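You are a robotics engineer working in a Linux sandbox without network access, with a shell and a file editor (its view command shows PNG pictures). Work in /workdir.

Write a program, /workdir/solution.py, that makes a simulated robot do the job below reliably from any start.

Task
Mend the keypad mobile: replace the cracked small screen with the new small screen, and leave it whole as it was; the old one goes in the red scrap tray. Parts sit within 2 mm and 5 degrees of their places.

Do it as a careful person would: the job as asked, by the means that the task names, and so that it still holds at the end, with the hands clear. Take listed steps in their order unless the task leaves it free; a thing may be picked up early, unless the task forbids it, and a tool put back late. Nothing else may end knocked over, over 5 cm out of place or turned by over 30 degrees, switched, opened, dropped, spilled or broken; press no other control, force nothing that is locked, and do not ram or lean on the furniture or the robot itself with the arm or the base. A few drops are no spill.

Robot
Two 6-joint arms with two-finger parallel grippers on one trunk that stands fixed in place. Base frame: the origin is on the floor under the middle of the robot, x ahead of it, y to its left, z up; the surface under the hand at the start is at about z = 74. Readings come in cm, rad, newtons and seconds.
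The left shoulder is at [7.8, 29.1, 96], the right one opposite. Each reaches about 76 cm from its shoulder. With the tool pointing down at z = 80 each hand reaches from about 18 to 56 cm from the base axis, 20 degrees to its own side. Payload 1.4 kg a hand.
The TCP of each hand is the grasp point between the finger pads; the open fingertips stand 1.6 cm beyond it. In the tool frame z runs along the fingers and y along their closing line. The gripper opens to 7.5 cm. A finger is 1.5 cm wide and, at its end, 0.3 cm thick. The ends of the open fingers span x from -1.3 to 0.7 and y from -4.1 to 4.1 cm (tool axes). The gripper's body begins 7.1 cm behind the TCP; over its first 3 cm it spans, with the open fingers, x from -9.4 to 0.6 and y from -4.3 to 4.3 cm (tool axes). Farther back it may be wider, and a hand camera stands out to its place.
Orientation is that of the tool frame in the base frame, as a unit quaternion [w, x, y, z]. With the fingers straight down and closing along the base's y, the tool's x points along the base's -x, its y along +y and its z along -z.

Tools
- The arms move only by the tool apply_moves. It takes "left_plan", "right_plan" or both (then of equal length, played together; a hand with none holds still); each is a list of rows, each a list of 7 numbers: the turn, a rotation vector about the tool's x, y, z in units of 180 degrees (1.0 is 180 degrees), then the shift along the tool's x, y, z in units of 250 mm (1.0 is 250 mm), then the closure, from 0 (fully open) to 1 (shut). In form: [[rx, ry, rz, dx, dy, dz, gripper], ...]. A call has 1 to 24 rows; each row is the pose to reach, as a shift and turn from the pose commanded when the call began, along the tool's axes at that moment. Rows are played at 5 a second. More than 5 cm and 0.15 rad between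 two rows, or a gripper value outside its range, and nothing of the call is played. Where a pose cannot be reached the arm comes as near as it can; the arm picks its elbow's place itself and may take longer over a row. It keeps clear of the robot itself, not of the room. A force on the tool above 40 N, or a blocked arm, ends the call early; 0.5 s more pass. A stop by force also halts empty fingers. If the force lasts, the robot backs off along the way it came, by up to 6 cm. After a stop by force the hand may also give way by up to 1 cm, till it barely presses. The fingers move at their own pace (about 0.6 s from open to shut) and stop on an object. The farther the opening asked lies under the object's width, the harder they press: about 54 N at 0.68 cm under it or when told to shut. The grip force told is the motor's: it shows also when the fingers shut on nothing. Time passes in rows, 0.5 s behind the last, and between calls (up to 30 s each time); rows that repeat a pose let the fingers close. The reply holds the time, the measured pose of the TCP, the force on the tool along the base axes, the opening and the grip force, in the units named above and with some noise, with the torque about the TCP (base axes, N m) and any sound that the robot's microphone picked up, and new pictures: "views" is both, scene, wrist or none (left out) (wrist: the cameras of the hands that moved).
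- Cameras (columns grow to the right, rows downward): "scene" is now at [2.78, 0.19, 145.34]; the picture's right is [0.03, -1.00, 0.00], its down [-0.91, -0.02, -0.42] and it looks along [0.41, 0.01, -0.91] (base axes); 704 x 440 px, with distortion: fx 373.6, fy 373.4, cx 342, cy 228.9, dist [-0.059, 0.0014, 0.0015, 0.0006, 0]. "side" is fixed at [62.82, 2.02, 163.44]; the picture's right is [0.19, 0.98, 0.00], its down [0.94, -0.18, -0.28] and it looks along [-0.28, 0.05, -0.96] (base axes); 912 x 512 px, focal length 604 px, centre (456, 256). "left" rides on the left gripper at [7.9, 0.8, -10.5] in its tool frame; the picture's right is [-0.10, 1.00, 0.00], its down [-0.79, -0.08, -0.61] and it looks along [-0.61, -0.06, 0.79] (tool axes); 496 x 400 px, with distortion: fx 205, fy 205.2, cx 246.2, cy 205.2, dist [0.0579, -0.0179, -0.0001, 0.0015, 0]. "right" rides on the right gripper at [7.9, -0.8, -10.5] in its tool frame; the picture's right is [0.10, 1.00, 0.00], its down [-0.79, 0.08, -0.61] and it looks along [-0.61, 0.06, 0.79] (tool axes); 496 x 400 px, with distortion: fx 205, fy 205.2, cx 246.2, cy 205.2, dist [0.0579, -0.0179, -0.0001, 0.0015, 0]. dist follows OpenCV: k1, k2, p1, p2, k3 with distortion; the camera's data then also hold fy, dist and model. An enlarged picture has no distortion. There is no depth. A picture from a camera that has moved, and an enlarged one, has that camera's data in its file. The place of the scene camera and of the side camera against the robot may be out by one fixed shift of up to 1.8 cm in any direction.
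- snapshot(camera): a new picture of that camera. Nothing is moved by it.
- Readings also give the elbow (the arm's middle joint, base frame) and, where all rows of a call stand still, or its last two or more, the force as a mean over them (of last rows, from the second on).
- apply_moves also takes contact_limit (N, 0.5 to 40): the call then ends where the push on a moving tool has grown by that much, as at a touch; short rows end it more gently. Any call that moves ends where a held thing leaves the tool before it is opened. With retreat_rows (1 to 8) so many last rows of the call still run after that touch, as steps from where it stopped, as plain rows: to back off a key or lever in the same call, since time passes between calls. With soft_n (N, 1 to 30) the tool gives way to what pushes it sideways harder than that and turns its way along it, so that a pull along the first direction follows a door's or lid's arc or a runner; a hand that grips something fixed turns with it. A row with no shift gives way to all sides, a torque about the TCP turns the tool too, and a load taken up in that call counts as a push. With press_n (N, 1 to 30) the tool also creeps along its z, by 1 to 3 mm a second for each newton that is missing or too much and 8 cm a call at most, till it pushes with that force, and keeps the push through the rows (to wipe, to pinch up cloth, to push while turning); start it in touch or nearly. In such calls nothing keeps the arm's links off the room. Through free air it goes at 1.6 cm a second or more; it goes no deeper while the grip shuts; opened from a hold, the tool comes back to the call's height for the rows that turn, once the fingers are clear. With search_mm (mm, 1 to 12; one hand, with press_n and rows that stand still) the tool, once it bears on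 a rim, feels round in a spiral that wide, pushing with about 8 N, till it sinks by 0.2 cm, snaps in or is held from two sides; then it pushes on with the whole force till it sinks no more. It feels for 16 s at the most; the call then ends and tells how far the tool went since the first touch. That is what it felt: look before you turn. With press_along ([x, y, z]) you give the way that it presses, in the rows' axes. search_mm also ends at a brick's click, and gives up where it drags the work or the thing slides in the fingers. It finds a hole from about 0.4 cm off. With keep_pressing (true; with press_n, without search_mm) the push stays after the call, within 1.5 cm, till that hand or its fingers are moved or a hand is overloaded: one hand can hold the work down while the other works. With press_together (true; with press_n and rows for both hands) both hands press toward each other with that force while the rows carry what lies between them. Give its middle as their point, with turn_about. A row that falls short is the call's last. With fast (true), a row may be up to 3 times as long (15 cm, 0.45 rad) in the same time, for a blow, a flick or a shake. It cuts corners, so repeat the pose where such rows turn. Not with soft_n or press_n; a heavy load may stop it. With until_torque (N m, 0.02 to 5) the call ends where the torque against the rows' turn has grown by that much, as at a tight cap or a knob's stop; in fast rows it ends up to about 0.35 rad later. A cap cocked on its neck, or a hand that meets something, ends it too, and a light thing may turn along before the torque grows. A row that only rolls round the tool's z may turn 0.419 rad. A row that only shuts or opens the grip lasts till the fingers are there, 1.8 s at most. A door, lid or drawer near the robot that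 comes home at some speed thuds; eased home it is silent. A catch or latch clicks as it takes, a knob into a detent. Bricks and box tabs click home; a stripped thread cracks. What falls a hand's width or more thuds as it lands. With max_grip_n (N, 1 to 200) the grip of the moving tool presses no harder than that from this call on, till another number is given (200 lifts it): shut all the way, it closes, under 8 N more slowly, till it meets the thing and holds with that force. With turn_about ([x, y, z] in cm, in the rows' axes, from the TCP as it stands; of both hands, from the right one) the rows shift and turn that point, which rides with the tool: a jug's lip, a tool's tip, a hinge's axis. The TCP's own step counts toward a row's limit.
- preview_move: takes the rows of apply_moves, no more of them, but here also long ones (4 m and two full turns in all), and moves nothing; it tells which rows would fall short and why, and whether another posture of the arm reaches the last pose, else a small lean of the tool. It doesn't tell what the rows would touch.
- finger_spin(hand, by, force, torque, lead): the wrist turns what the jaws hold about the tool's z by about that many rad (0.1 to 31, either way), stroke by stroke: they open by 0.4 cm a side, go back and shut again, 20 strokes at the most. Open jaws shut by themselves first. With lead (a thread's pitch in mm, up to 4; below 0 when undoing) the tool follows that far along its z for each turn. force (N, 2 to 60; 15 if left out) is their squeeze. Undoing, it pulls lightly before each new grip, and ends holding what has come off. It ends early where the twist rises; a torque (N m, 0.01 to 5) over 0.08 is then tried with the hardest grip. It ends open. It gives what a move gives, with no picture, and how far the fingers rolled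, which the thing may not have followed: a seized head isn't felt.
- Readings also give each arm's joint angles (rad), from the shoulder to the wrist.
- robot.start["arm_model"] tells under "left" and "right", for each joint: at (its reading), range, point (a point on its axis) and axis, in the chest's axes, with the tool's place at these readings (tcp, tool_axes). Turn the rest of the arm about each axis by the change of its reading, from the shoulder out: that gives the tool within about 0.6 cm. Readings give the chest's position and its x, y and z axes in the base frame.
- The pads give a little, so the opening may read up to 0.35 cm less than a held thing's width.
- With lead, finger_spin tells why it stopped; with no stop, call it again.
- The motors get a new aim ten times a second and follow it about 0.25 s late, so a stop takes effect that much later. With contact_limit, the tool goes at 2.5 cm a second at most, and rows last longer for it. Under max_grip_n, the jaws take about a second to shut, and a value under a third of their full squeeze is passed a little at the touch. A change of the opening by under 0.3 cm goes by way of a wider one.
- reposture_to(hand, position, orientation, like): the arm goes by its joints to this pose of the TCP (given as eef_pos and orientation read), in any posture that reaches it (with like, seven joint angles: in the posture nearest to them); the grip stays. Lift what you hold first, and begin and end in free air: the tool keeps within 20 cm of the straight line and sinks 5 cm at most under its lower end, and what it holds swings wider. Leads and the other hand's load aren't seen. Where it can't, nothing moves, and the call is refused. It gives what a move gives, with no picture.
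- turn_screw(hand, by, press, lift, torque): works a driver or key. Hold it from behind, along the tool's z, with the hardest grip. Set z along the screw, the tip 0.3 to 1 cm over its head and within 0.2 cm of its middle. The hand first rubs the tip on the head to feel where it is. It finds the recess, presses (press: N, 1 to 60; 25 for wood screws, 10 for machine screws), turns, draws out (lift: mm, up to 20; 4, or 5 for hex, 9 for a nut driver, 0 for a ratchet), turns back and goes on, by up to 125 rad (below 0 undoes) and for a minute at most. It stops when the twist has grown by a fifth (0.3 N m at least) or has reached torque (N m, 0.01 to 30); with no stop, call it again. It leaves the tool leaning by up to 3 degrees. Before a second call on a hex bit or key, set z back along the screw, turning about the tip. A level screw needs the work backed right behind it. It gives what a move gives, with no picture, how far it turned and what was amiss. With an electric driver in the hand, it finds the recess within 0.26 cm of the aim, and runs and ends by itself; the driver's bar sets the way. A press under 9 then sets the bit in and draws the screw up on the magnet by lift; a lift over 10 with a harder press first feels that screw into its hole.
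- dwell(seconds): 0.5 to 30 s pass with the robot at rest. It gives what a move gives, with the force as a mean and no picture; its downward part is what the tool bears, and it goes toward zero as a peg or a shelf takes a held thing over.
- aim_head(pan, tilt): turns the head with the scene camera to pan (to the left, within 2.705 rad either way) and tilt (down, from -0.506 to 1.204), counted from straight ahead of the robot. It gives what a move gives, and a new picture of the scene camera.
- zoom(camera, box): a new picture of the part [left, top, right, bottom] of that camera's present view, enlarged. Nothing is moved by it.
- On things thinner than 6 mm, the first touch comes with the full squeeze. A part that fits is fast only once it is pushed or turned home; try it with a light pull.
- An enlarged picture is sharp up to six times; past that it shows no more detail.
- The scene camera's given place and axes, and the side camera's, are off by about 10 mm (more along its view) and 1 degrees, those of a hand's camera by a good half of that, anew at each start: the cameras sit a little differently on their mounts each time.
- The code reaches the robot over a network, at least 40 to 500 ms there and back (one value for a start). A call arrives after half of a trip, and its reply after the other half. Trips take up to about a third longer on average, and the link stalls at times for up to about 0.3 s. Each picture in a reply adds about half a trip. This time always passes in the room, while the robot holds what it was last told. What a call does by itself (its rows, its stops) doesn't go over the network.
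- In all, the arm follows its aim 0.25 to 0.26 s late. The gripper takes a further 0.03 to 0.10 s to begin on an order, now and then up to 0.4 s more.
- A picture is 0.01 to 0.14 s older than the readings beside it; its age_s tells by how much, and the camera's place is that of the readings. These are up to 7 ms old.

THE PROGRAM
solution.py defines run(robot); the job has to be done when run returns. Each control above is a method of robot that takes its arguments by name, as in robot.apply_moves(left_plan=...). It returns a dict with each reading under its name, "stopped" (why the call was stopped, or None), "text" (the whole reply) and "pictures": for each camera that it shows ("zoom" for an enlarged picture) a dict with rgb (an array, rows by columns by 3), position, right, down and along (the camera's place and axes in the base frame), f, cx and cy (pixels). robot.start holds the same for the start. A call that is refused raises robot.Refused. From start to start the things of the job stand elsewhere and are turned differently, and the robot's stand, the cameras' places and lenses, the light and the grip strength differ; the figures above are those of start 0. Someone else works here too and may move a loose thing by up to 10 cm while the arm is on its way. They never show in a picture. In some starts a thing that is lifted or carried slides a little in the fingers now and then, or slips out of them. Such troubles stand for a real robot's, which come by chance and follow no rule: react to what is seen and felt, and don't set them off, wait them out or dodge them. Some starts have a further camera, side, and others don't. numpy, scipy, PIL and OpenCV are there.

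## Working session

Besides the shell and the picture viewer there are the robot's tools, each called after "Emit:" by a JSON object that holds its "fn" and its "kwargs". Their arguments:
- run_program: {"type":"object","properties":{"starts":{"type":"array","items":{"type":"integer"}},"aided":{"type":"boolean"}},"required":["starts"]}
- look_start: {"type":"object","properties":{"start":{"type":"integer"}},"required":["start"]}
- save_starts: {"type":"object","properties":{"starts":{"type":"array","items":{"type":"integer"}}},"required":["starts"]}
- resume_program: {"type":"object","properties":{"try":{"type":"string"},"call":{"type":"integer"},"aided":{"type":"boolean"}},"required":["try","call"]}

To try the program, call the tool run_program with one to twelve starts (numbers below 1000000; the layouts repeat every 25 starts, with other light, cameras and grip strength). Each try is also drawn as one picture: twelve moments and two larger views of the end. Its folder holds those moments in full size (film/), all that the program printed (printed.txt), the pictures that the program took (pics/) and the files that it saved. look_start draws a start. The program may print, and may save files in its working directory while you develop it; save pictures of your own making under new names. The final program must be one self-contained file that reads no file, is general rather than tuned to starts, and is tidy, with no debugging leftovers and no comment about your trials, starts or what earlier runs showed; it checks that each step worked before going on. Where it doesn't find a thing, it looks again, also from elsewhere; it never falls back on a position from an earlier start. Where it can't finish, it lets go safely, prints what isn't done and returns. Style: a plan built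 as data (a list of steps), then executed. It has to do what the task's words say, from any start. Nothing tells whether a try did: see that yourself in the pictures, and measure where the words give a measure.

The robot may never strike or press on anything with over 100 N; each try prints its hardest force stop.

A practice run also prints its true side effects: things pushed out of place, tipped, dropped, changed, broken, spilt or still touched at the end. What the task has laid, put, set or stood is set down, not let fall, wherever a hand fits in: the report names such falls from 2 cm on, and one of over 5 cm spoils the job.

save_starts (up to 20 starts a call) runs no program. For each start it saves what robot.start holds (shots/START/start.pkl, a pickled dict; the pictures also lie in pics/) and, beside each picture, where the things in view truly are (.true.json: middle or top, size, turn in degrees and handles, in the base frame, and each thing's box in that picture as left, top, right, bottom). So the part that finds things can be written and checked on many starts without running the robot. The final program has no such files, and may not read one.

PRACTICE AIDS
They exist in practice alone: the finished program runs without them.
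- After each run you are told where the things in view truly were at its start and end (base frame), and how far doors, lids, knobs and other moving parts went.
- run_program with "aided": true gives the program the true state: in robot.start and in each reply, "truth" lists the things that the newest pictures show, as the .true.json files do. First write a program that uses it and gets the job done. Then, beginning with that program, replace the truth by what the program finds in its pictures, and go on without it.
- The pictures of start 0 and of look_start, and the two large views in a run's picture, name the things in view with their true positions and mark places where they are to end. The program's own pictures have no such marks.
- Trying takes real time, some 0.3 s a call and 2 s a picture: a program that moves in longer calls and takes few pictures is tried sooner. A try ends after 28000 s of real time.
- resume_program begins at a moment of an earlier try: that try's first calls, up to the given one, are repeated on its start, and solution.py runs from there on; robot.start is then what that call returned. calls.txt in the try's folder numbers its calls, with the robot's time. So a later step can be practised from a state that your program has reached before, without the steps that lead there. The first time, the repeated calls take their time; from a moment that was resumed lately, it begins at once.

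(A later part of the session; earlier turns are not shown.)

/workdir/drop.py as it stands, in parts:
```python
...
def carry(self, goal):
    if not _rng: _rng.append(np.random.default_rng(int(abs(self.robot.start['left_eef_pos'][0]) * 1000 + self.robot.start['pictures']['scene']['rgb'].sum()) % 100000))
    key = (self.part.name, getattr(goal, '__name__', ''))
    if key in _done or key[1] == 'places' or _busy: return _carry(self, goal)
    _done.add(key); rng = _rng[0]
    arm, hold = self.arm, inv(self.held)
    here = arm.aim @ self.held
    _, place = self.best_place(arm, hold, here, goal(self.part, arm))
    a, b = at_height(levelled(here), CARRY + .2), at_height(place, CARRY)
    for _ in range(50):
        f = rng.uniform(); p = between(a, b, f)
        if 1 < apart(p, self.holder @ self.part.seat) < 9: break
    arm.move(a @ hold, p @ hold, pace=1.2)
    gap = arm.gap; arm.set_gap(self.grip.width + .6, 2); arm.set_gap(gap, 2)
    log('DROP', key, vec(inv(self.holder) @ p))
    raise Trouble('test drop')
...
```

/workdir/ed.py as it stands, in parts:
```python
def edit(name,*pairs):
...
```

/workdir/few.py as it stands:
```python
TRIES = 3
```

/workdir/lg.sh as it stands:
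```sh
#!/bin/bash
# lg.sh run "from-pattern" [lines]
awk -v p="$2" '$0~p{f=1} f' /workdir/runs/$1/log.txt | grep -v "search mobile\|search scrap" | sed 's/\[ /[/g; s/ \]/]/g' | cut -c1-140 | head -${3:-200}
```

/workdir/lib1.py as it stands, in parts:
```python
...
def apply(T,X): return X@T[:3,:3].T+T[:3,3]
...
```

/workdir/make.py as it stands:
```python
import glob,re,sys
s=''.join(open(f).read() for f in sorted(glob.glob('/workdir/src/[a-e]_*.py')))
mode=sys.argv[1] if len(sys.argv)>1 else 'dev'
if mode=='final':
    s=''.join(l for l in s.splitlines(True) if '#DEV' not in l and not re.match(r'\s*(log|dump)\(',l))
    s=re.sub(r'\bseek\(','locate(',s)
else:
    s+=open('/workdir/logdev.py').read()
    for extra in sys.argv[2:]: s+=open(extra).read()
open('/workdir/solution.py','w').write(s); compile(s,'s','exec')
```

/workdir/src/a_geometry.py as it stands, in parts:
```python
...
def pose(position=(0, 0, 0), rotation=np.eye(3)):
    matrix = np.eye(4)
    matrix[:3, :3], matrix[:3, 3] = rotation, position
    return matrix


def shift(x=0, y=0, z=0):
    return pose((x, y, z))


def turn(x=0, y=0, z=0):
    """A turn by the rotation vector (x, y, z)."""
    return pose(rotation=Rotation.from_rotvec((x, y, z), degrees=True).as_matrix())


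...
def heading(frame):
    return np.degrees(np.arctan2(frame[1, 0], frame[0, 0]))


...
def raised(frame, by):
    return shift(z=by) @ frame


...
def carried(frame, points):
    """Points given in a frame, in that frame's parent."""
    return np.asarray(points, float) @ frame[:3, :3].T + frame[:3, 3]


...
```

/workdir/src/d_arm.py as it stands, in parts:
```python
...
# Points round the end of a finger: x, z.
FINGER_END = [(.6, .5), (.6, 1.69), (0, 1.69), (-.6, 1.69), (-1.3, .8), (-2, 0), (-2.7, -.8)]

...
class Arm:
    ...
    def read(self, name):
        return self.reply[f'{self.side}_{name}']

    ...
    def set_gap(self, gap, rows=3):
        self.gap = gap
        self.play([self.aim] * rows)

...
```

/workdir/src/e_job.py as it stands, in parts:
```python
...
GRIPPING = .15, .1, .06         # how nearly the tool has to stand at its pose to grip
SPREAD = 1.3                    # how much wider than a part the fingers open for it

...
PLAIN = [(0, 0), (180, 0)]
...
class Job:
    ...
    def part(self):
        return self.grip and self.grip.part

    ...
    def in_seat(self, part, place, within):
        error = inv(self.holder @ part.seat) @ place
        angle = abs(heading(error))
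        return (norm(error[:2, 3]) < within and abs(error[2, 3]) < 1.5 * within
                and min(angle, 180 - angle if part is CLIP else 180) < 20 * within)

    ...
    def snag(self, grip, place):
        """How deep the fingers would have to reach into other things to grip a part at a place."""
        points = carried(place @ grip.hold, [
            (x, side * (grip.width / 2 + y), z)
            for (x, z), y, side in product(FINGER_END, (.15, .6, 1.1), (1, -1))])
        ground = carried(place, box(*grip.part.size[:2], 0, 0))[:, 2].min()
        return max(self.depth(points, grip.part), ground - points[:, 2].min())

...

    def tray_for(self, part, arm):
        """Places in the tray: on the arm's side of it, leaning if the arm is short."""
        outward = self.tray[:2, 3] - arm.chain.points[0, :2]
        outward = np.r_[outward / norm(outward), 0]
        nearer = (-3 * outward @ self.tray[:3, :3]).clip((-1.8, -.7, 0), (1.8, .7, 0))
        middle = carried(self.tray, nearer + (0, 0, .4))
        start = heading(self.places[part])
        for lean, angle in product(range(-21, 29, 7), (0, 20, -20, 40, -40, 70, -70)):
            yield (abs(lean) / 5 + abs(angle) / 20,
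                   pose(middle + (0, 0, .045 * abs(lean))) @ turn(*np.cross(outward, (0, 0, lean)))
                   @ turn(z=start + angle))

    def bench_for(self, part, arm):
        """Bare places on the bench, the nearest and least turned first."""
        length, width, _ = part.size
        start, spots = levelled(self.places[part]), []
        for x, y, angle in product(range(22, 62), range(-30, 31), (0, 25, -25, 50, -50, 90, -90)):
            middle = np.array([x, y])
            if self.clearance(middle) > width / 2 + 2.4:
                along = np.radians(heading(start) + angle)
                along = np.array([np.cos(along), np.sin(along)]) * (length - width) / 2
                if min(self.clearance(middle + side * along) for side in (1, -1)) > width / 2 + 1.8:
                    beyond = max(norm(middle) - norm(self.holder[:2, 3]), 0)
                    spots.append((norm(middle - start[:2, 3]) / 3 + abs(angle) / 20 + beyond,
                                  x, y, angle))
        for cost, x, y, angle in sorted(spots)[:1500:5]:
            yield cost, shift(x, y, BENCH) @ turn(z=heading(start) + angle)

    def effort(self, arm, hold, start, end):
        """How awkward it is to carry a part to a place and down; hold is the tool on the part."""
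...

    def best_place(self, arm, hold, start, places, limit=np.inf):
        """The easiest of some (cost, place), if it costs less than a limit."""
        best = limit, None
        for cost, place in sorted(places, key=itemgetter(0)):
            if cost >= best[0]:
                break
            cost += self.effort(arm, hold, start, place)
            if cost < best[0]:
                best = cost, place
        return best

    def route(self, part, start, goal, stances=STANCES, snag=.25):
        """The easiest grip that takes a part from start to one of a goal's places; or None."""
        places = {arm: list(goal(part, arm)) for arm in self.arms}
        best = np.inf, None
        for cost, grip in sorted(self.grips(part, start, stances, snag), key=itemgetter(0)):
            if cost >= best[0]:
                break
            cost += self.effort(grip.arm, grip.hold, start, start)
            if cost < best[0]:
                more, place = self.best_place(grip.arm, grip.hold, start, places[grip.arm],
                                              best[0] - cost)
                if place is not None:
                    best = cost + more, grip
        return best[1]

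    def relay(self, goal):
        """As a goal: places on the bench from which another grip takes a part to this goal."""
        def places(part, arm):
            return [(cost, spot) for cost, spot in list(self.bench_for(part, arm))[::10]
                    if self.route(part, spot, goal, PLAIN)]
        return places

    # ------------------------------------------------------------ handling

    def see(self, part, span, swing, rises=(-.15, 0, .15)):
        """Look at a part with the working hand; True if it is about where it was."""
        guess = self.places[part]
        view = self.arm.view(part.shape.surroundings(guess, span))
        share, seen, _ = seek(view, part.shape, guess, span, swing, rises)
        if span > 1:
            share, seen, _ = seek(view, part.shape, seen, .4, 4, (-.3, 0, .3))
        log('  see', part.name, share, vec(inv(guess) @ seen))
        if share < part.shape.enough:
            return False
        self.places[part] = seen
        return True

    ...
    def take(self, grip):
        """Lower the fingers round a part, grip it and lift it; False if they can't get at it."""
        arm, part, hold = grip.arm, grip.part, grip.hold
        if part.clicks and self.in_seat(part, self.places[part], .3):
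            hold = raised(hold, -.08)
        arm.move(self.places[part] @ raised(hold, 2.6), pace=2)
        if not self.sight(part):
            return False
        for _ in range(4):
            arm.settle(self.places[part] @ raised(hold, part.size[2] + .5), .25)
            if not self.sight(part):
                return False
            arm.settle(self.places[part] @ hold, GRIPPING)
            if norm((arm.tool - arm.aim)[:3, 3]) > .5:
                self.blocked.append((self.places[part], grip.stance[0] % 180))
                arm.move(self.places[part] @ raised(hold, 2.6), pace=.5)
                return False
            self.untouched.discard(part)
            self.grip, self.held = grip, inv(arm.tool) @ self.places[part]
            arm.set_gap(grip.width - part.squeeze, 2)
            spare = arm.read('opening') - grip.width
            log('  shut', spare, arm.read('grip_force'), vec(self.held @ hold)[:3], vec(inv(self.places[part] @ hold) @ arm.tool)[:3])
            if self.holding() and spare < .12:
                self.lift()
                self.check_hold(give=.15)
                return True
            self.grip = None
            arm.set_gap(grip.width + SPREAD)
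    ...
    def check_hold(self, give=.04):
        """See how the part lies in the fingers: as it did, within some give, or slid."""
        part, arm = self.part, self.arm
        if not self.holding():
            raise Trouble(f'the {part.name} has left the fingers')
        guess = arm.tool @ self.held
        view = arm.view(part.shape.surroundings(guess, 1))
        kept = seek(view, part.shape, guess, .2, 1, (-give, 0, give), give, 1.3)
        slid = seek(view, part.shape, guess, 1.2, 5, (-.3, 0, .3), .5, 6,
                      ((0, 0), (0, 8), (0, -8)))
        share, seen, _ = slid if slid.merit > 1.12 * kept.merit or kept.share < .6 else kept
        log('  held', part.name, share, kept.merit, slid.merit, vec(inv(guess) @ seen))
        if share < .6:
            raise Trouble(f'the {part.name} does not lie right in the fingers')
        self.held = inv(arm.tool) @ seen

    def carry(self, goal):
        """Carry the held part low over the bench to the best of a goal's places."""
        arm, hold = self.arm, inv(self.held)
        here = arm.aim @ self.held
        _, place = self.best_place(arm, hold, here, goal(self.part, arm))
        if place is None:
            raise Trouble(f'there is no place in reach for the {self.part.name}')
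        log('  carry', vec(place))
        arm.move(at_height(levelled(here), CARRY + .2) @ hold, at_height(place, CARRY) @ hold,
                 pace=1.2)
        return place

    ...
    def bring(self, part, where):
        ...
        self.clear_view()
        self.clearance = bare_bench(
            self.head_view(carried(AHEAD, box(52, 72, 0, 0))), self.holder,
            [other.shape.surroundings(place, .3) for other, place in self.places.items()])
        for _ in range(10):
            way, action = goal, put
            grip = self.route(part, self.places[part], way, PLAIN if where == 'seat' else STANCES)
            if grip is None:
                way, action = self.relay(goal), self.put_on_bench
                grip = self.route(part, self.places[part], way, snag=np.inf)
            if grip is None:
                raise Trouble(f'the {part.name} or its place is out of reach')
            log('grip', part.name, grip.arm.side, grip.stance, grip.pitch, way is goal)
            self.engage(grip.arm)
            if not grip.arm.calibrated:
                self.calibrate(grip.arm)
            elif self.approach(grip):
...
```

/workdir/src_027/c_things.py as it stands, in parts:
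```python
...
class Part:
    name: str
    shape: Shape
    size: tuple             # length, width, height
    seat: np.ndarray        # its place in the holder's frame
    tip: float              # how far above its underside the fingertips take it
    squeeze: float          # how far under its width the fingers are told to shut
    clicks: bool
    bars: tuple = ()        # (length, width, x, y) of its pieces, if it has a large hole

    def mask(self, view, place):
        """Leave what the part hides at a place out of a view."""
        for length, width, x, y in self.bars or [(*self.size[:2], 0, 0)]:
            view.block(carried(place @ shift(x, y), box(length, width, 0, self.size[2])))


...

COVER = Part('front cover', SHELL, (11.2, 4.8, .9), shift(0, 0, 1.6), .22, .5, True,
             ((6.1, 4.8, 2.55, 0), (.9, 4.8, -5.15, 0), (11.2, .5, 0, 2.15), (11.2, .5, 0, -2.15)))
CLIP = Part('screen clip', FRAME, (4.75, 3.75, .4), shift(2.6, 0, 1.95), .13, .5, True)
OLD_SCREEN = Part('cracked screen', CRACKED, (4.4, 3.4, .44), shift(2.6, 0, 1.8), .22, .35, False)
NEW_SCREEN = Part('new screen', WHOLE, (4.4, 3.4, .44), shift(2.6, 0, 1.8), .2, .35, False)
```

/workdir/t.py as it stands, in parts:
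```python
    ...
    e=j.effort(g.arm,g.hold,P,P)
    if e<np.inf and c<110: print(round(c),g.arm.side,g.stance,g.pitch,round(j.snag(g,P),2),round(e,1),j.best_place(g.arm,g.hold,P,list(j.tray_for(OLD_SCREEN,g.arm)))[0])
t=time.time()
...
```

```bash
cd /workdir && cp -r src src_031 && cat > /tmp/e1.py <<'EOF'
exec(open('/workdir/ed.py').read())
edit('c_things.py',
"""    clicks: bool
    bars""","""    clicks: bool = False
    dip: float = 0          # how much deeper the fingers reach to pull it out of its catches
    bars""",
"""shift(0, 0, 1.6), .22, .5, True,
""","""shift(0, 0, 1.6), .22, .5, True, .08,
""",
"shift(2.6, 0, 1.95), .13, .5, True)","shift(2.6, 0, 1.95), .21, .5, True, .16)",
"shift(2.6, 0, 1.8), .22, .35, False)","shift(2.6, 0, 1.8), .22, .35)",
"shift(2.6, 0, 1.8), .2, .35, False)","shift(2.6, 0, 1.8), .22, .35)")
edit('d_arm.py',
"FINGER_END = [(.6, .5), (.6, 1.69), (0, 1.69), (-.6, 1.69), (-1.3, .8), (-2, 0), (-2.7, -.8)]",
"FINGER_END = [(.6, -.8), (.6, .5), (.6, 1.69), (0, 1.69), (-.6, 1.69), (-1.3, .8), (-2, 0),\n              (-2.7, -.8)]")
edit('e_job.py',
"""SPREAD = 1.3 ""","""CLOSE = .58                     # the share of a part's edges that has to show by the fingers
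SPREAD = 1.3 """,
('    def tray_for(', '    def bench_for('),
'''    def tray_for(self, part, arm):
        """Places in the tray: in the middle or on the arm's side, leaning if the arm is short."""
        outward = self.tray[:2, 3] - arm.chain.points[0, :2]
        outward = np.r_[outward / norm(outward), 0]
        nearer = (-3 * outward @ self.tray[:3, :3]).clip((-1.8, -.7, 0), (1.8, .7, 0))
        start = heading(self.places[part])
        for share, lean, angle in product((0, 1), range(-21, 29, 7), (0, 25, -25, 60, -60)):
            middle = carried(self.tray, share * nearer + (0, 0, .4 + .045 * abs(lean)))
            yield (share + abs(lean) / 5 + abs(angle) / 20,
                   pose(middle) @ turn(*np.cross(outward, (0, 0, lean))) @ turn(z=start + angle))

''',
('    def best_place(', '    def route('),
'''    def best_place(self, grip, hold, start, places, limit=np.inf):
        """The easiest of some (cost, place), if it costs less than a limit."""
        best = limit, None
        for cost, place in sorted(places, key=itemgetter(0)):
            if cost >= best[0]:
                break
            cost += 30 * max(self.snag(grip, place), 0)
            if cost < best[0]:
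                best = min(best, (cost + self.effort(grip.arm, hold, start, place), place),
                           key=itemgetter(0))
        return best

''',
"""                more, place = self.best_place(grip.arm, grip.hold, start, places[grip.arm],
""","""                more, place = self.best_place(grip, grip.hold, start, places[grip.arm],
""",
"self.best_place(arm, hold, here, goal(self.part, arm))","self.best_place(self.grip, hold, here, goal(self.part, arm))",
('    def relay(', '    # ------------------------------------------------------------ handling'),
'''    def relay(self, part, goal):
        """As a goal: places on the bench from which another grip takes a part to this goal."""
        spots = [(cost, spot) for cost, spot in list(self.bench_for(part, None))[::10]
                 if self.route(part, spot, goal, PLAIN)]
        return lambda part, arm: spots

''',
"self.relay(goal), self.put_on_bench","self.relay(part, goal), self.put_on_bench",
"""        if share < part.shape.enough:
            return False
        self.places[part] = seen""","""        if share < (part.shape.enough if span > 1 else CLOSE):
            return False
        self.places[part] = seen""",
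"or kept.share < .6 else kept","or kept.share < CLOSE else kept",
"        if share < .6:\n","        if share < CLOSE:\n",
"""        if part.clicks and self.in_seat(part, self.places[part], .3):
            hold = raised(hold, -.08)
""","""        seated = self.in_seat(part, self.places[part], .3)
        hold = raised(hold, -part.dip * seated)
""",
"""            self.grip, self.held = grip, inv(arm.tool) @ self.places[part]
""","""            if not seated and not part.clicks:      # a screen tips as the fingers centre it
                arm.set_gap(grip.width - part.squeeze, 2)
                arm.set_gap(grip.width + .4, 2)
            self.grip, self.held = grip, inv(arm.tool) @ self.places[part]
""")
EOF
python3 /tmp/e1.py && sed -i "s/key\[1\] == 'places'/key[1] == '<lambda>'/; s/self.best_place(arm, hold/self.best_place(self.grip, hold/" drop.py && sed -i 's/j.best_place(g.arm,g.hold/j.best_place(g,g.hold/' t.py && python3 make.py dev few.py && cat d.py | head -30 && python3 t.py | head -20
```

```text
# development helpers
import json,glob,pickle,sys,time
for _f in sorted(glob.glob('/workdir/src/[a-e]_*.py')): exec(compile(open(_f).read(),_f,'exec'))
np.set_printoptions(precision=3,suppress=True,linewidth=170)
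SCREEN0=Shape(SCREEN)
def load(f):
    f=f.replace('.png','').replace('.json','')
    p=json.load(open(f+'.json')); p['rgb']=cv2.imread(f+'.png')[...,::-1].copy(); return p
def vec(T): return np.r_[T[:3,3],angles(T)]
def draw(v,k=1.5):
    im=cv2.resize(v.rgb[...,::-1].astype('u1'),None,fx=k,fy=k,interpolation=cv2.INTER_CUBIC); f=v.last
    for u,vis,us,ag in zip(f['pixels'],f['visible'],f['usable'],f['agree']):
        if vis and abs(u).max()<3000: cv2.circle(im,tuple(int(x) for x in((u+.5)*k-.5)*16),20,(0,255,0) if ag else (0,0,255) if us else (255,255,0),-1,cv2.LINE_AA,4)
    return im
def sheet(ims,n,out='v/a.png'):
    H=max(i.shape[0] for i in ims);W=max(i.shape[1] for i in ims)
    ims=[np.pad(i,((0,H-i.shape[0]),(0,W-i.shape[1]),(0,0))) for i in ims]
    while len(ims)%n: ims.append(ims[0]*0)
    cv2.imwrite(out,np.vstack([np.hstack(ims[i:i+n]) for i in range(0,len(ims),n)]))
def log(*a): print(*a)
def rec(f):
    d=pickle.load(open(f,'rb')); v=View.__new__(View); v.rgb=cv2.imdecode(d['jpg'],1).astype('f4'); v.focal=d['f']; v.centre=d['c']; v.pose=d['pose']; v.blocked=cv2.imdecode(d['blocked'],0)
    return v,globals()[f.split('/')[-1][4:-4].replace('SCREEN','SCREEN0')],d
def pk(run,n): return glob.glob(f'/workdir/runs/{run}*/{n:03d}_*.pkl')[0]
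def showrec(f,k=1.,redo=False):
    v,sh,d=rec(f); r=locate(v,sh,d['guess'],*d['a'],**d['k']) if redo else d['r']
    q,T,_=fit(v,sh,r[1],(.05,),.01,.01); im=draw(v,k); cv2.putText(im,f.split('/')[-2][4:]+' '+f.split('/')[-1][:-4]+f' {r[0]:.2f}',(3,14),0,.5,(0,255,255),1); return im
[50.077  7.749 74.     0.     0.    45.598]
['#3 search scrap tray True 1 1.0 [ 59.6 -1.6 73.85 -0.19 0.24 -134.25]', '#4 search scrap tray True 1 0.99 [59.19 -1.63 74.26 -0.01 0.19 45.64]', '#47 search scrap tray True 1 0.99 [ 59.68 -1.37 73.85 -0.31 0.66 -134.3 ]', '#48 search scrap tray True 1 0.99 [59.18 -1.4 74.32 -0.01 0.27 45.55]']
[ 2.085 -6.43   0.5   19.578  0.145  0.035] [ 2.245  6.484  0.5   19.578  0.154  0.087]
49 left (-90, 0) 42 0.0 1.7 3.1873995512869038
51 left (-90, 0.25) 42 0.07 3.3 4.627751790266817
51 left (-90, -0.25) 42 0.0 1.0 2.3939916989092285
('left', (-90, 0), 42) 1.4018137454986572

21 left (90, 0) 0 snag 0.0 tilt 20 None inf inf 7.3
24 right (90, 0) 0 snag 0.0 tilt 20 None inf inf 7.3
26 left (90, 0) -7 snag 0.0 tilt 13 None inf inf 8.9
26 left (90, 0) 7 snag 0.0 tilt 27 None inf inf 5.6
29 right (90, 0) -7 snag 0.0 tilt 13 None inf inf 8.9
29 right (90, 0) 7 snag 0.0 tilt 27 None inf inf 5.6
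30 left (90, 0) -14 snag 0.0 tilt 6 None inf inf 9.5
30 left (90, 0) 14 snag 0.0 tilt 34 None inf inf 3.9
30 left (-90, 0) 14 snag 0.0 tilt 6 None inf inf 8.7
33 left (-90, 0) 7 snag 0.17 tilt 13 None inf inf 7.3
33 right (90, 0) -14 snag 0.0 tilt 6 None inf inf 9.5
33 right (90, 0) 14 snag 0.0 tilt 34 None inf inf 3.9
```

```bash
cd /workdir && sed -i 's/cost += 30 \* max(self.snag(grip, place), 0)/cost += 30 * self.snag(grip, place)/' src/e_job.py && python3 make.py dev few.py
```

```text
(no output)
```

Emit:
{"fn": "run_program", "kwargs": {"starts": [418,417,423,445,446,425]}}

```text
start 418: the program ran to its end; ended at 562 s after 268 calls; force stops 0; side effects: none; picture: runs/032_start418/film.png
truly, at the start (base frame, cm): keypad middle [47.2, 4.0, 76.2], turned -45.0 degrees; new small screen middle [31.6, 8.2, 75.2], turned -43.0 degrees; front cover middle [49.0, 5.9, 76.0], turned -45.0 degrees; cracked small screen middle [50.8, 7.7, 76.0], turned -45.0 degrees; scrap top [58.2, -3.3, 74.4], turned -45.0 degrees; charging port board middle [29.9, 24.2, 75.2], turned -48.0 degrees; earpiece middle [26.2, 20.6, 75.2], turned -42.0 degrees; fingerprint sensor plate middle [33.6, 27.9, 75.0], turned -47.0 degrees; parts mat middle [37.6, 14.6, 74.5], turned -43.0 degrees; vibration motor middle [22.7, 17.0, 75.2], turned -48.0 degrees; parts mat middle [27.1, 27.1, 74.5], turned -45.0 degrees; small main board middle [37.4, 31.7, 75.2], turned -43.0 degrees; twin camera middle [25.3, 31.2, 75.3], turned -49.0 degrees; loudspeaker middle [21.3, 27.2, 75.2], turned -42.0 degrees; compact battery middle [30.5, 36.4, 75.3], turned -47.0 degrees; slotted speaker mesh middle [17.3, 23.3, 75.1], turned -45.0 degrees
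truly, at the end (base frame, cm): keypad middle [47.2, 4.0, 76.2], turned -45.0 degrees; new small screen middle [50.9, 7.7, 76.0], turned -45.0 degrees; screen clip middle [50.8, 7.7, 76.1], turned -45.0 degrees; front cover middle [49.0, 5.9, 76.0], turned -45.0 degrees; cracked small screen middle [56.7, -3.0, 74.6], turned -47.0 degrees; scrap top [58.0, -3.2, 74.4], turned -46.0 degrees; twin camera middle [25.3, 31.2, 75.3], turned -49.0 degrees; compact battery middle [30.5, 36.4, 75.3], turned -47.0 degrees; loudspeaker middle [21.3, 27.2, 75.2], turned -42.0 degrees; fingerprint sensor plate middle [33.6, 27.9, 75.0], turned -47.0 degrees; parts mat middle [27.1, 27.1, 74.5], turned -45.0 degrees; charging port board middle [29.9, 24.2, 75.2], turned -48.0 degrees; small main board middle [37.4, 31.7, 75.2], turned -43.0 degrees; earpiece middle [26.2, 20.6, 75.2], turned -42.0 degrees; slotted speaker mesh middle [17.3, 23.3, 75.1], turned -45.0 degrees; vibration motor middle [22.7, 17.0, 75.2], turned -48.0 degrees

start 417: the program ran to its end; ended at 535 s after 273 calls; force stops 1, the hardest at 40 N; side effects: kp scrap was pushed out of place; picture: runs/032_start417/film.png
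truly, at the start (base frame, cm): keypad middle [43.6, 0.5, 76.2], turned -45.0 degrees; new small screen middle [28.2, 4.8, 75.2], turned -42.0 degrees; front cover middle [45.5, 2.3, 76.0], turned -45.0 degrees; cracked small screen middle [47.3, 4.2, 76.0], turned -45.0 degrees; scrap top [54.7, -6.9, 74.4], turned -45.0 degrees; fingerprint sensor plate middle [30.1, 24.4, 75.0], turned -47.0 degrees; charging port board middle [26.4, 20.7, 75.2], turned -48.0 degrees; parts mat middle [34.1, 11.3, 74.5], turned -42.0 degrees; small main board middle [33.9, 28.2, 75.2], turned -43.0 degrees; earpiece middle [22.7, 17.0, 75.2], turned -42.0 degrees; parts mat middle [23.6, 23.5, 74.5], turned -45.0 degrees; twin camera middle [21.7, 27.6, 75.3], turned -49.0 degrees; compact battery middle [26.9, 32.9, 75.3], turned -47.0 degrees; vibration motor middle [19.2, 13.5, 75.2], turned -48.0 degrees; loudspeaker middle [17.8, 23.7, 75.2], turned -42.0 degrees; red scrap tray middle [54.7, -6.9, 75.1], turned -45.0 degrees
truly, at the end (base frame, cm): keypad middle [43.6, 0.5, 76.2], turned -45.0 degrees; new small screen middle [27.5, 4.7, 75.2], turned -37.0 degrees; screen clip middle [46.0, 17.1, 74.2], turned -7.0 degrees; front cover middle [36.4, -7.6, 74.5], turned -45.0 degrees; cracked small screen middle [49.1, 14.0, 74.4], turned -47.0 degrees; scrap top [56.1, -1.3, 74.4], turned -43.0 degrees; compact battery middle [26.9, 32.9, 75.3], turned -47.0 degrees; twin camera middle [21.7, 27.6, 75.3], turned -49.0 degrees; small main board middle [33.9, 28.2, 75.2], turned -43.0 degrees; fingerprint sensor plate middle [30.0, 24.4, 75.0], turned -47.0 degrees; parts mat middle [23.5, 23.5, 74.5], turned -45.0 degrees; charging port board middle [26.4, 20.7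, 75.2], turned -48.0 degrees; loudspeaker middle [17.7, 23.7, 75.2], turned -42.0 degrees; leaflet middle [33.0, 57.0, 87.3], turned -45.0 degrees; earpiece middle [22.7, 17.0, 75.2], turned -42.0 degrees; vibration motor middle [19.1, 13.5, 75.2], turned -48.0 degrees
Trouble: the cracked screen does not lie right in the fingers
Trouble: the cracked screen does not lie right in the fingers
Trouble: the cracked screen does not lie right in the fingers
Not done: put the cracked screen in the scrap tray; put in the new screen; click on the screen clip; click on the front cover

start 423: the program ran to its end; ended at 863 s after 373 calls; force stops 0; side effects: none; picture: runs/032_start423/film.png
truly, at the start (base frame, cm): keypad middle [43.6, 0.5, 76.2], turned -45.0 degrees; new small screen middle [36.0, 11.0, 75.2], turned -51.0 degrees; front cover middle [45.5, 2.3, 76.0], turned -45.0 degrees; cracked small screen middle [47.3, 4.2, 76.0], turned -45.0 degrees; scrap top [54.7, -6.9, 74.4], turned -45.0 degrees; earpiece middle [22.7, 17.0, 75.2], turned -42.0 degrees; vibration motor middle [19.2, 13.5, 75.2], turned -48.0 degrees; charging port board middle [26.4, 20.7, 75.2], turned -48.0 degrees; fingerprint sensor plate middle [30.1, 24.4, 75.0], turned -47.0 degrees; loudspeaker middle [17.8, 23.7, 75.2], turned -42.0 degrees; parts mat middle [23.6, 23.5, 74.5], turned -45.0 degrees; twin camera middle [21.7, 27.6, 75.3], turned -49.0 degrees; parts mat middle [42.8, 16.6, 74.5], turned -51.0 degrees; small main board middle [33.9, 28.2, 75.2], turned -43.0 degrees; compact battery middle [26.9, 32.9, 75.3], turned -47.0 degrees; red scrap tray middle [54.7, -6.9, 75.1], turned -45.0 degrees
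truly, at the end (base frame, cm): keypad middle [43.6, 0.5, 76.2], turned -45.0 degrees; new small screen middle [47.3, 4.2, 76.0], turned -45.0 degrees; screen clip middle [47.3, 4.2, 76.1], turned -45.0 degrees; front cover middle [45.5, 2.3, 76.0], turned -45.0 degrees; cracked small screen middle [50.7, -6.8, 74.6], turned -42.0 degrees; scrap top [53.0, -5.4, 74.4], turned -40.0 degrees; compact battery middle [26.9, 32.9, 75.3], turned -47.0 degrees; twin camera middle [21.7, 27.6, 75.3], turned -49.0 degrees; fingerprint sensor plate middle [30.1, 24.4, 75.0], turned -47.0 degrees; small main board middle [33.9, 28.2, 75.2], turned -43.0 degrees; parts mat middle [23.6, 23.5, 74.5], turned -45.0 degrees; loudspeaker middle [17.8, 23.7, 75.2], turned -42.0 degrees; charging port board middle [26.4, 20.7, 75.2], turned -48.0 degrees; earpiece middle [22.7, 17.0, 75.2], turned -42.0 degrees; vibration motor middle [19.2, 13.5, 75.2], turned -48.0 degrees; leaflet middle [33.0, 57.0, 87.3], turned -45.0 degrees
Trouble: the cracked screen does not lie right in the fingers
Trouble: stopped in row 8 (left hand): the held thing left the tool; the commanded pose is now the measured one

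start 445: the program ran to its end; ended at 574 s after 258 calls; force stops 0; side effects: none; picture: runs/032_start445/film.png
truly, at the start (base frame, cm): keypad middle [40.1, 4.0, 76.2], turned -45.0 degrees; new small screen middle [25.3, 8.9, 75.2], turned -47.0 degrees; front cover middle [41.9, 5.9, 76.0], turned -45.0 degrees; cracked small screen middle [43.8, 7.7, 76.0], turned -45.0 degrees; scrap top [51.1, -3.3, 74.4], turned -45.0 degrees; parts mat middle [31.7, 14.9, 74.5], turned -47.0 degrees; fingerprint sensor plate middle [26.5, 27.9, 75.0], turned -47.0 degrees; charging port board middle [22.8, 24.2, 75.2], turned -48.0 degrees; small main board middle [30.3, 31.7, 75.2], turned -43.0 degrees; earpiece middle [19.2, 20.6, 75.2], turned -42.0 degrees; parts mat middle [20.0, 27.1, 74.5], turned -45.0 degrees; vibration motor middle [15.6, 17.0, 75.2], turned -48.0 degrees; twin camera middle [18.2, 31.2, 75.3], turned -49.0 degrees; compact battery middle [23.4, 36.4, 75.3], turned -47.0 degrees; loudspeaker middle [14.2, 27.2, 75.2], turned -42.0 degrees; leaflet middle [64.9, 27.3, 87.3], turned -47.0 degrees
truly, at the end (base frame, cm): keypad middle [40.1, 4.0, 76.2], turned -45.0 degrees; new small screen middle [43.8, 7.7, 76.0], turned -45.0 degrees; screen clip middle [43.8, 7.7, 76.1], turned -45.0 degrees; front cover middle [41.9, 5.9, 76.0], turned -45.0 degrees; cracked small screen middle [50.3, -2.9, 74.6], turned -44.0 degrees; scrap top [51.1, -3.3, 74.4], turned -45.0 degrees; small main board middle [30.3, 31.7, 75.2], turned -43.0 degrees; compact battery middle [23.4, 36.4, 75.3], turned -47.0 degrees; fingerprint sensor plate middle [26.5, 27.9, 75.0], turned -47.0 degrees; twin camera middle [18.2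, 31.2, 75.3], turned -49.0 degrees; charging port board middle [22.8, 24.2, 75.2], turned -48.0 degrees; parts mat middle [20.0, 27.1, 74.5], turned -45.0 degrees; loudspeaker middle [14.2, 27.2, 75.2], turned -42.0 degrees; earpiece middle [19.2, 20.6, 75.2], turned -42.0 degrees; leaflet middle [29.5, 60.6, 87.3], turned -45.0 degrees; vibration motor middle [15.6, 17.0, 75.2], turned -48.0 degrees

start 446: the program ran to its end; ended at 550 s after 265 calls; force stops 0; side effects: none; picture: runs/032_start446/film.png
truly, at the start (base frame, cm): keypad middle [46.2, -5.5, 76.2], turned -90.0 degrees; new small screen middle [34.0, 9.3, 75.2], turned -97.0 degrees; front cover middle [48.8, -5.5, 76.0], turned -90.0 degrees; cracked small screen middle [51.4, -5.5, 76.0], turned -90.0 degrees; scrap top [48.8, -18.5, 74.4], turned -90.0 degrees; vibration motor middle [38.1, 21.0, 75.2], turned -93.0 degrees; parts mat middle [42.7, 8.2, 74.5], turned -97.0 degrees; earpiece middle [43.1, 21.0, 75.2], turned -87.0 degrees; slotted speaker mesh middle [38.7, 29.2, 75.1], turned -90.0 degrees; charging port board middle [48.3, 21.0, 75.2], turned -93.0 degrees; loudspeaker middle [44.3, 29.2, 75.2], turned -87.0 degrees; red scrap tray middle [48.8, -18.5, 75.1], turned -90.0 degrees; parts mat middle [48.3, 25.0, 74.5], turned -90.0 degrees; fingerprint sensor plate middle [53.5, 21.0, 75.0], turned -92.0 degrees; twin camera middle [49.9, 29.2, 75.3], turned -94.0 degrees; small main board middle [58.9, 21.0, 75.2], turned -88.0 degrees
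truly, at the end (base frame, cm): keypad middle [46.2, -5.5, 76.2], turned -90.0 degrees; new small screen middle [51.4, -5.5, 76.0], turned -90.0 degrees; screen clip middle [51.4, -5.5, 76.1], turned -90.0 degrees; front cover middle [48.8, -5.5, 76.0], turned -90.0 degrees; cracked small screen middle [48.9, -18.6, 74.6], turned -90.0 degrees; scrap top [48.8, -18.5, 74.4], turned -90.0 degrees; slotted speaker mesh middle [38.7, 29.2, 75.1], turned -90.0 degrees; vibration motor middle [38.1, 21.0, 75.2], turned -93.0 degrees; loudspeaker middle [44.3, 29.2, 75.2], turned -87.0 degrees; earpiece middle [43.1, 21.0, 75.2], turned -87.0 degrees; twin camera middle [49.9, 29.2, 75.3], turned -94.0 degrees; red scrap tray middle [48.8, -18.5, 75.1], turned -90.0 degrees; parts mat middle [48.3, 25.0, 74.5], turned -90.0 degrees; charging port board middle [48.3, 21.0, 75.2], turned -93.0 degrees; fingerprint sensor plate middle [53.5, 21.0, 75.0], turned -92.0 degrees; compact battery middle [57.3, 29.2, 75.3], turned -92.0 degrees

start 425: the program ran to its end; ended at 535 s after 255 calls; force stops 0; side effects: none; picture: runs/032_start425/film.png
truly, at the start (base frame, cm): keypad middle [36.6, 7.6, 76.2], turned -45.0 degrees; new small screen middle [20.9, 10.1, 75.2], turned -41.0 degrees; front cover middle [38.4, 9.4, 76.0], turned -45.0 degrees; cracked small screen middle [40.2, 11.2, 76.0], turned -45.0 degrees; scrap top [47.6, 0.2, 74.4], turned -45.0 degrees; parts mat middle [26.7, 16.7, 74.5], turned -41.0 degrees; charging port board middle [19.3, 27.8, 75.2], turned -48.0 degrees; earpiece middle [15.6, 24.1, 75.2], turned -42.0 degrees; fingerprint sensor plate middle [23.0, 31.5, 75.0], turned -47.0 degrees; red scrap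 tray middle [47.6, 0.2, 75.1], turned -45.0 degrees; small main board middle [26.8, 35.3, 75.2], turned -43.0 degrees; parts mat middle [16.5, 30.6, 74.5], turned -45.0 degrees; compact battery middle [19.9, 39.9, 75.3], turned -47.0 degrees; leaflet middle [63.7, 30.4, 87.3], turned -41.0 degrees
truly, at the end (base frame, cm): keypad middle [36.6, 7.6, 76.2], turned -45.0 degrees; new small screen middle [40.2, 11.2, 76.0], turned -45.0 degrees; screen clip middle [40.2, 11.2, 76.1], turned -45.0 degrees; front cover middle [38.4, 9.4, 76.0], turned -45.0 degrees; cracked small screen middle [47.6, 0.0, 74.6], turned -20.0 degrees; scrap top [47.6, 0.2, 74.4], turned -45.0 degrees; small main board middle [26.8, 35.3, 75.2], turned -43.0 degrees; fingerprint sensor plate middle [23.0, 31.5, 75.0], turned -47.0 degrees; compact battery middle [19.9, 39.9, 75.3], turned -47.0 degrees; charging port board middle [19.3, 27.8, 75.2], turned -48.0 degrees; parts mat middle [16.5, 30.6, 74.5], turned -45.0 degrees; parts mat middle [26.7, 16.7, 74.5], turned -41.0 degrees; leaflet middle [25.9, 64.1, 87.3], turned -45.0 degrees; leaflet middle [63.7, 30.4, 87.3], turned -41.0 degrees
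```

```bash
cd /workdir && ./lg.sh 032_start417 "==== put the cracked" 70; echo; ./lg.sh 032_start423 "==== put the cracked" 70
```

```text
==== put the cracked screen in the scrap tray
grip cracked screen left (0, 0) 0 True
rest 0 0.03
#38 #39 align 0.97 [0.13 0.17 0.02 0.24 0.1 0.13]
rest 0 0.02
#40 align 0.94 [-0.06 -0.1 -0.05 -0.15 -0.28 -0.09]
#41 seated cracked screen 0.98 [0.04 -0. -0.06 0.34 -0.13 0.05]
settle [-0. -0.1 0.07]
rest 0 0.0
#42 align 0.93 [-0.11 -0.04 0.01 -0.02 0.05 -0.04]
#43 seated cracked screen 0.97 [0.04 -0. -0.06 0.33 -0.2 0.1]
settle [0.05 -0.05 0.06]
shut -0.06 19.3 [0. 0.07 0.06] [-0.02 0.05 -0.06]
lift 2.2 1.7 [-0.3, -0.6, -1.3] 3.34
rest 0 0.02
#44 #45 held cracked screen 0.92 0.72 0.72 [0.03 -0.07 0.11 2.19 0.11 -1.34]
carry [54.79 -7.68 75.34 -21.34 -6.65 69.21]
rest 0 0.05
rest 1 0.0
#46 tray 0.93 [0.42 0.34 0.48 0.74 -1.45 -0.62]
carry [54.73 -8.21 75.82 -21.39 -6.49 69.21]
rest 0 4.21
rest 1 1.33
rest 2 4.98
rest 3 0.24
rest 4 0.18
rest 5 0.02
#47 #48 held cracked screen 0.03 0.12 0.36 [0.33 1.33 -0.4 2.33 4.78 0.74]
TROUBLE the cracked screen does not lie right in the fingers
carry [45. 24. 74. 0. 0. 45.04]
rest 0 0.01
touch 1.2 [0.18 0.02 -0.] [-0.3, 0.0, 4.7]
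grip cracked screen left (180, 0) 21 True
mount [-0.17 -0.4 -0.31 0.16 -0.24 -0.41] 0.85
rest 0 0.03
#54 #55 align 0.95 [0.12 0.42 0.1 0.07 0.37 0.08]
bias [1.61 -1.13 -0.41] [3.37 3.32 -1.3]
grip cracked screen left (180, 0) 21 True
rest 0 0.0
#56 #57 see cracked screen 0.96 [-0.28 -0.14 -0.27 7.97 -1.88 1.2]
grip cracked screen left (-90, 0) 0 True
rest 0 0.0
#58 #59 see cracked screen 0.97 [-0.13 -0.36 0.06 -0.11 -0.75 0.15]
rest 0 0.01
#60 see cracked screen 0.98 [-0.14 -0.04 0.01 -0.06 0.21 0.04]
settle [-0.06 -0.02 -0.06]
rest 0 0.01
#61 see cracked screen 0.98 [0.01 -0.01 0.02 0.08 0.04 0.05]
settle [-0.08 -0.04 -0.05]
shut -0.06 15.2 [-0.07 0.01 0.01] [0.07 -0.01 -0.02]
lift 2.2 1.69 [1.6, -1.3, -1.5] 4.34
rest 0 0.06
rest 1 0.02
#62 #63 held cracked screen 0.96 0.71 0.71 [-0.06 -0.01 0.03 0.06 -0.07 -0.14]
carry [54.9 -7.89 75.66 -26.65 -11.81 55.49]
rest 0 0.0
#64 tray 0.94 [0.83 0.58 0.56 0.25 -1.37 -0.66]
carry [53.97 -8.64 76.22 -26.82 -11.43 55.49]
rest 0 2.6
rest 1 3.76
rest 2 2.76
rest 3 0.29
rest 4 0.01
#65 #66 held cracked screen 0.0 0 0.01 [-0.3 1.27 -0.06 0.43 -0.14 -1.06]
TROUBLE the cracked screen does not lie right in the fingers
carry [44. 24. 74. 0. 0. 56.66]
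rest 0 0.0
touch 1.2 [-0.43 -0.46 -0.46] [-9.1, 0.1, 23.9]
grip cracked screen left (-90, 0.25) 0 True
mount [-0.18 -0.33 -0.31 0.21 -0.46 -0.3] 0.78

==== put the cracked screen in the scrap tray
grip cracked screen left (0, 0) 0 True
rest 0 0.0
#36 #37 align 0.98 [0.17 0.12 -0.02 0.04 -0.05 0.07]
rest 0 0.04
rest 1 0.0
#38 align 0.99 [-0.09 -0.08 0. -0.07 -0. -0.04]
#39 seated cracked screen 0.99 [0.02 -0. -0.04 0.31 -0.01 0.06]
settle [0.06 -0.05 0.06]
rest 0 0.01
#40 align 0.97 [-0.1 -0.08 0. -0.07 0.05 0.03]
#41 seated cracked screen 0.99 [0.03 -0.01 -0.04 0.26 -0.09 0.02]
settle [-0.03 -0.01 -0.08]
settle [-0.01 0.06 -0.11]
settle [0.04 0.04 0.05]
shut -0.09 18.7 [0.06 -0. 0.05] [-0.01 -0.05 -0.09]
lift 2.2 1.83 [0.6, 0.0, -0.8] 3.31
rest 0 0.02
#42 #43 held cracked screen 0.95 0.75 0.75 [-0.01 0.02 -0.01 0.14 -0.02 -0.28]
carry [57.6 -4.49 75.34 -20.94 -7.94 70.13]
rest 0 0.01
#44 tray 0.9 [0.55 0.15 0.45 0.57 -1.11 -0.51]
carry [57.33 -4.99 75.8 -21.01 -7.75 70.13]
rest 0 4.0
rest 1 0.01
#45 #46 held cracked screen 0.05 0 0.11 [-0.81 1.12 -0.18 0.17 8.01 8.68]
TROUBLE the cracked screen does not lie right in the fingers
carry [31. -2. 74. 0. 0. 20.96]
rest 0 0.01
touch 1.2 [0.91 0.79 0.75] [-0.9, 1.8, 2.0]
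grip cracked screen right (0, 0) 0 True
mount [0.91 0.07 -0.49 -0.44 0.26 -0.7] 1.01
rest 0 0.02
#52 #53 align 0.87 [1.03 -0.85 0.08 -0.27 -2.03 1.69]
bias [2.92 2.63 -0.44] [-1.27 1.61 -1.69]
grip cracked screen right (0, 0) 0 True
rest 0 0.01
#54 #55 see cracked screen 0.99 [0.94 1.07 -0.86 11.88 2.11 0.26]
grip cracked screen right (0, 0) 0 True
rest 0 0.0
#56 #57 see cracked screen 0.98 [0.09 -0.04 -0.08 0.42 0.4 -0.1]
rest 0 0.05
rest 1 0.01
#58 see cracked screen 0.99 [0.08 0.02 0.03 0.03 -0.04 0.07]
settle [0.03 0.05 0.08]
rest 0 0.01
#59 see cracked screen 0.99 [0.04 0.04 0.01 -0.1 -0.13 0.09]
settle [-0.12 -0.03 -0.09]
settle [-0.1 -0.05 -0.06]
settle [0.06 0.07 0.07]
settle [-0.06 -0.02 -0.11]
settle [-0.07 -0.03 -0.06]
shut -0.09 19.7 [0.02 0.01 0.08] [-0.03 -0. -0.09]
lift 2.2 1.76 [0.3, -0.9, -0.3] 3.31
rest 0 0.01
#60 #61 held cracked screen 0.95 0.8 0.8 [0.03 0.01 0.03 -0.06 -0.01 0.12]
carry [54.02 -3.25 75.03 1.21 -14.38 48.44]
rest 0 0.14
rest 1 0.01
#62 tray 0.98 [0.11 -0. -0.05 0.39 -0.3 0.28]
carry [53.96 -3.35 74.98 1.2 -14.38 48.44]
rest 0 0.12
rest 1 0.0
#63 #64 held cracked screen 0.98 0.83 0.83 [0.08 -0.03 0.08 0.09 -0.06 0.02]
rest 0 0.18
rest 1 0.0
touch -1.2 [1.77 1.24 1.19 0.7 0.49 0.18 -0.2 -0.47 -0.64 -0.68 -0.74] [1.9, 0.2, 3.0]
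rest 0 0.19
rest 1 0.01
#65 tray 0.98 [-0.13 -0.12 -0.02 0.05 -0.42 0.04]
```

View /workdir/runs/032_start417/film.png

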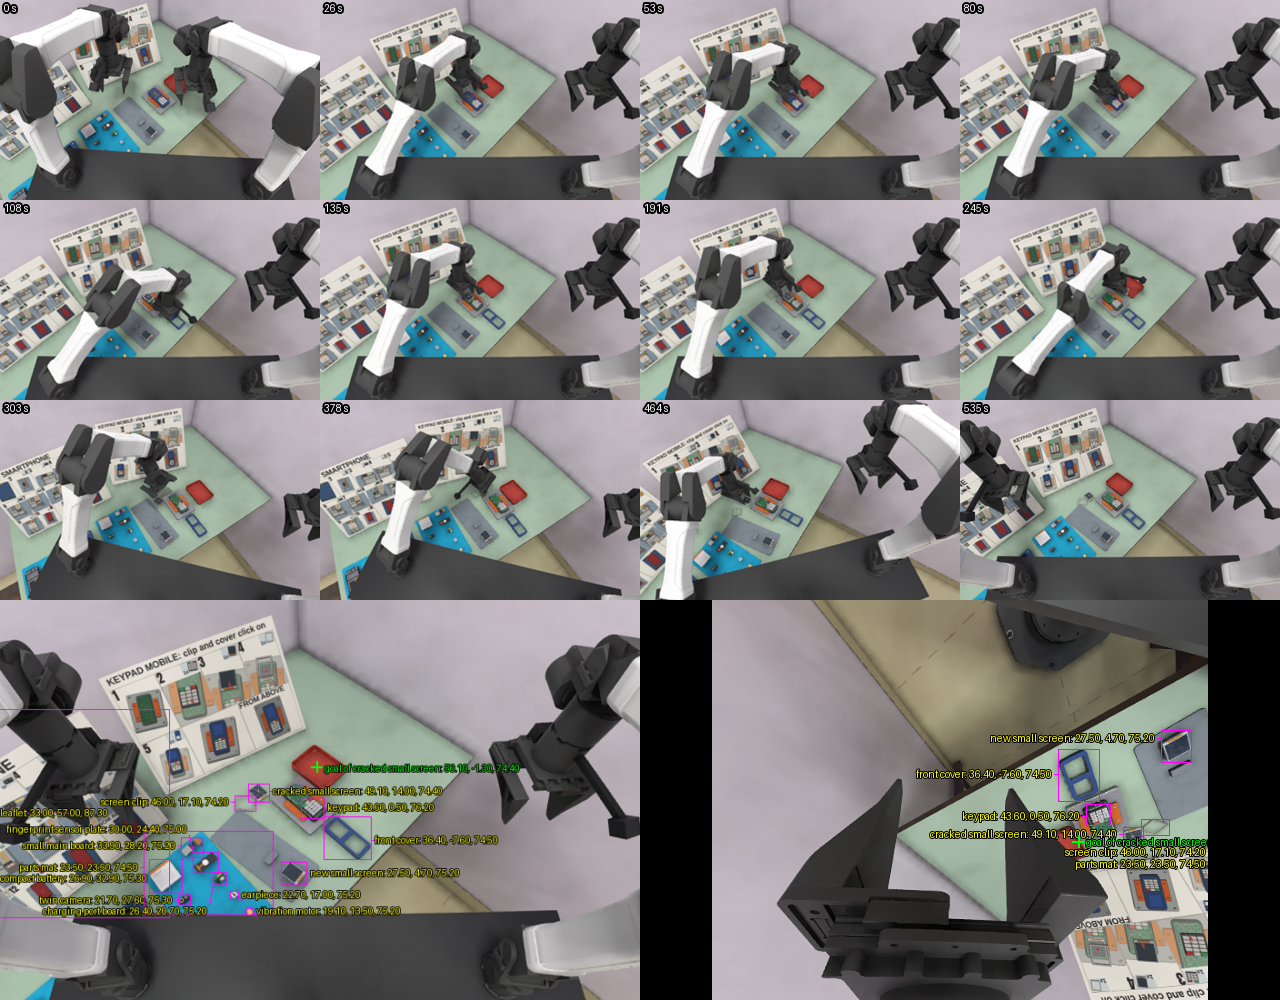

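```bash
cd /workdir/runs/032_start417 && ls | head -20; wc calls.txt; sed -n 105,135p calls.txt | cut -c1-220
```

```text
001_HOLDER.pkl
002_HOLDER.pkl
003_TRAY.pkl
004_TRAY.pkl
005_HOLDER.pkl
006_HOLDER.pkl
007_WHOLE.pkl
008_WHOLE.pkl
009_WHOLE.pkl
010_WHOLE.pkl
011_bare.pkl
012_HOLDER.pkl
013_HOLDER.pkl
014_HOLDER.pkl
015_SHELL.pkl
016_HOLDER.pkl
017_SHELL.pkl
018_SHELL.pkl
019_SHELL.pkl
020_SHELL.pkl
 273 1092 5573 calls.txt
105 196.5 s apply_moves
106 197.6 s dwell
107 197.6 s zoom
108 199.7 s apply_moves
109 205.1 s apply_moves
110 206.2 s dwell
111 206.3 s zoom
112 212.7 s apply_moves
113 213.9 s apply_moves
114 216.8 s apply_moves
115 217.8 s dwell
116 217.9 s zoom
117 225.4 s apply_moves
118 226.4 s dwell
119 227.6 s dwell
120 227.8 s zoom
121 231.4 s apply_moves
122 232.5 s dwell
123 233.6 s dwell
124 235.0 s dwell
125 236.1 s dwell
126 237.2 s dwell
127 238.3 s dwell
128 238.4 s zoom
129 242.0 s apply_moves
130 245.1 s apply_moves
131 250.5 s apply_moves
132 251.3 s apply_moves
133 253.2 s apply_moves
134 254.2 s dwell
135 255.1 s apply_moves
```

```bash
cd /workdir && cat > solution.py <<'EOF'
import numpy as np
from scipy.spatial.transform import Rotation as R
def run(robot):
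    r=robot.dwell(seconds=.5); print(r['text']); print(list(r))
    rot=R.from_quat(r['left_orientation'],scalar_first=True)
    g=1-3.05/7.5
    def go(d,n):
        l=rot.inv().apply(d)
        r=robot.apply_moves(left_plan=[[0,0,0,*(l*(i+1)/n/25).tolist(),g] for i in range(n)]); print('>>',r['text']); print({k:v for k,v in r.items() if k not in('text','pictures')}); return r
    go(np.array([0,0,3.]),6)
    go(np.array([5,-4,0.]),10)
    print(robot.dwell(seconds=2)['text'])
    go(np.array([-5,4,0.]),10)
    print(robot.dwell(seconds=2)['text'])
EOF
```

```text
(no output)
```

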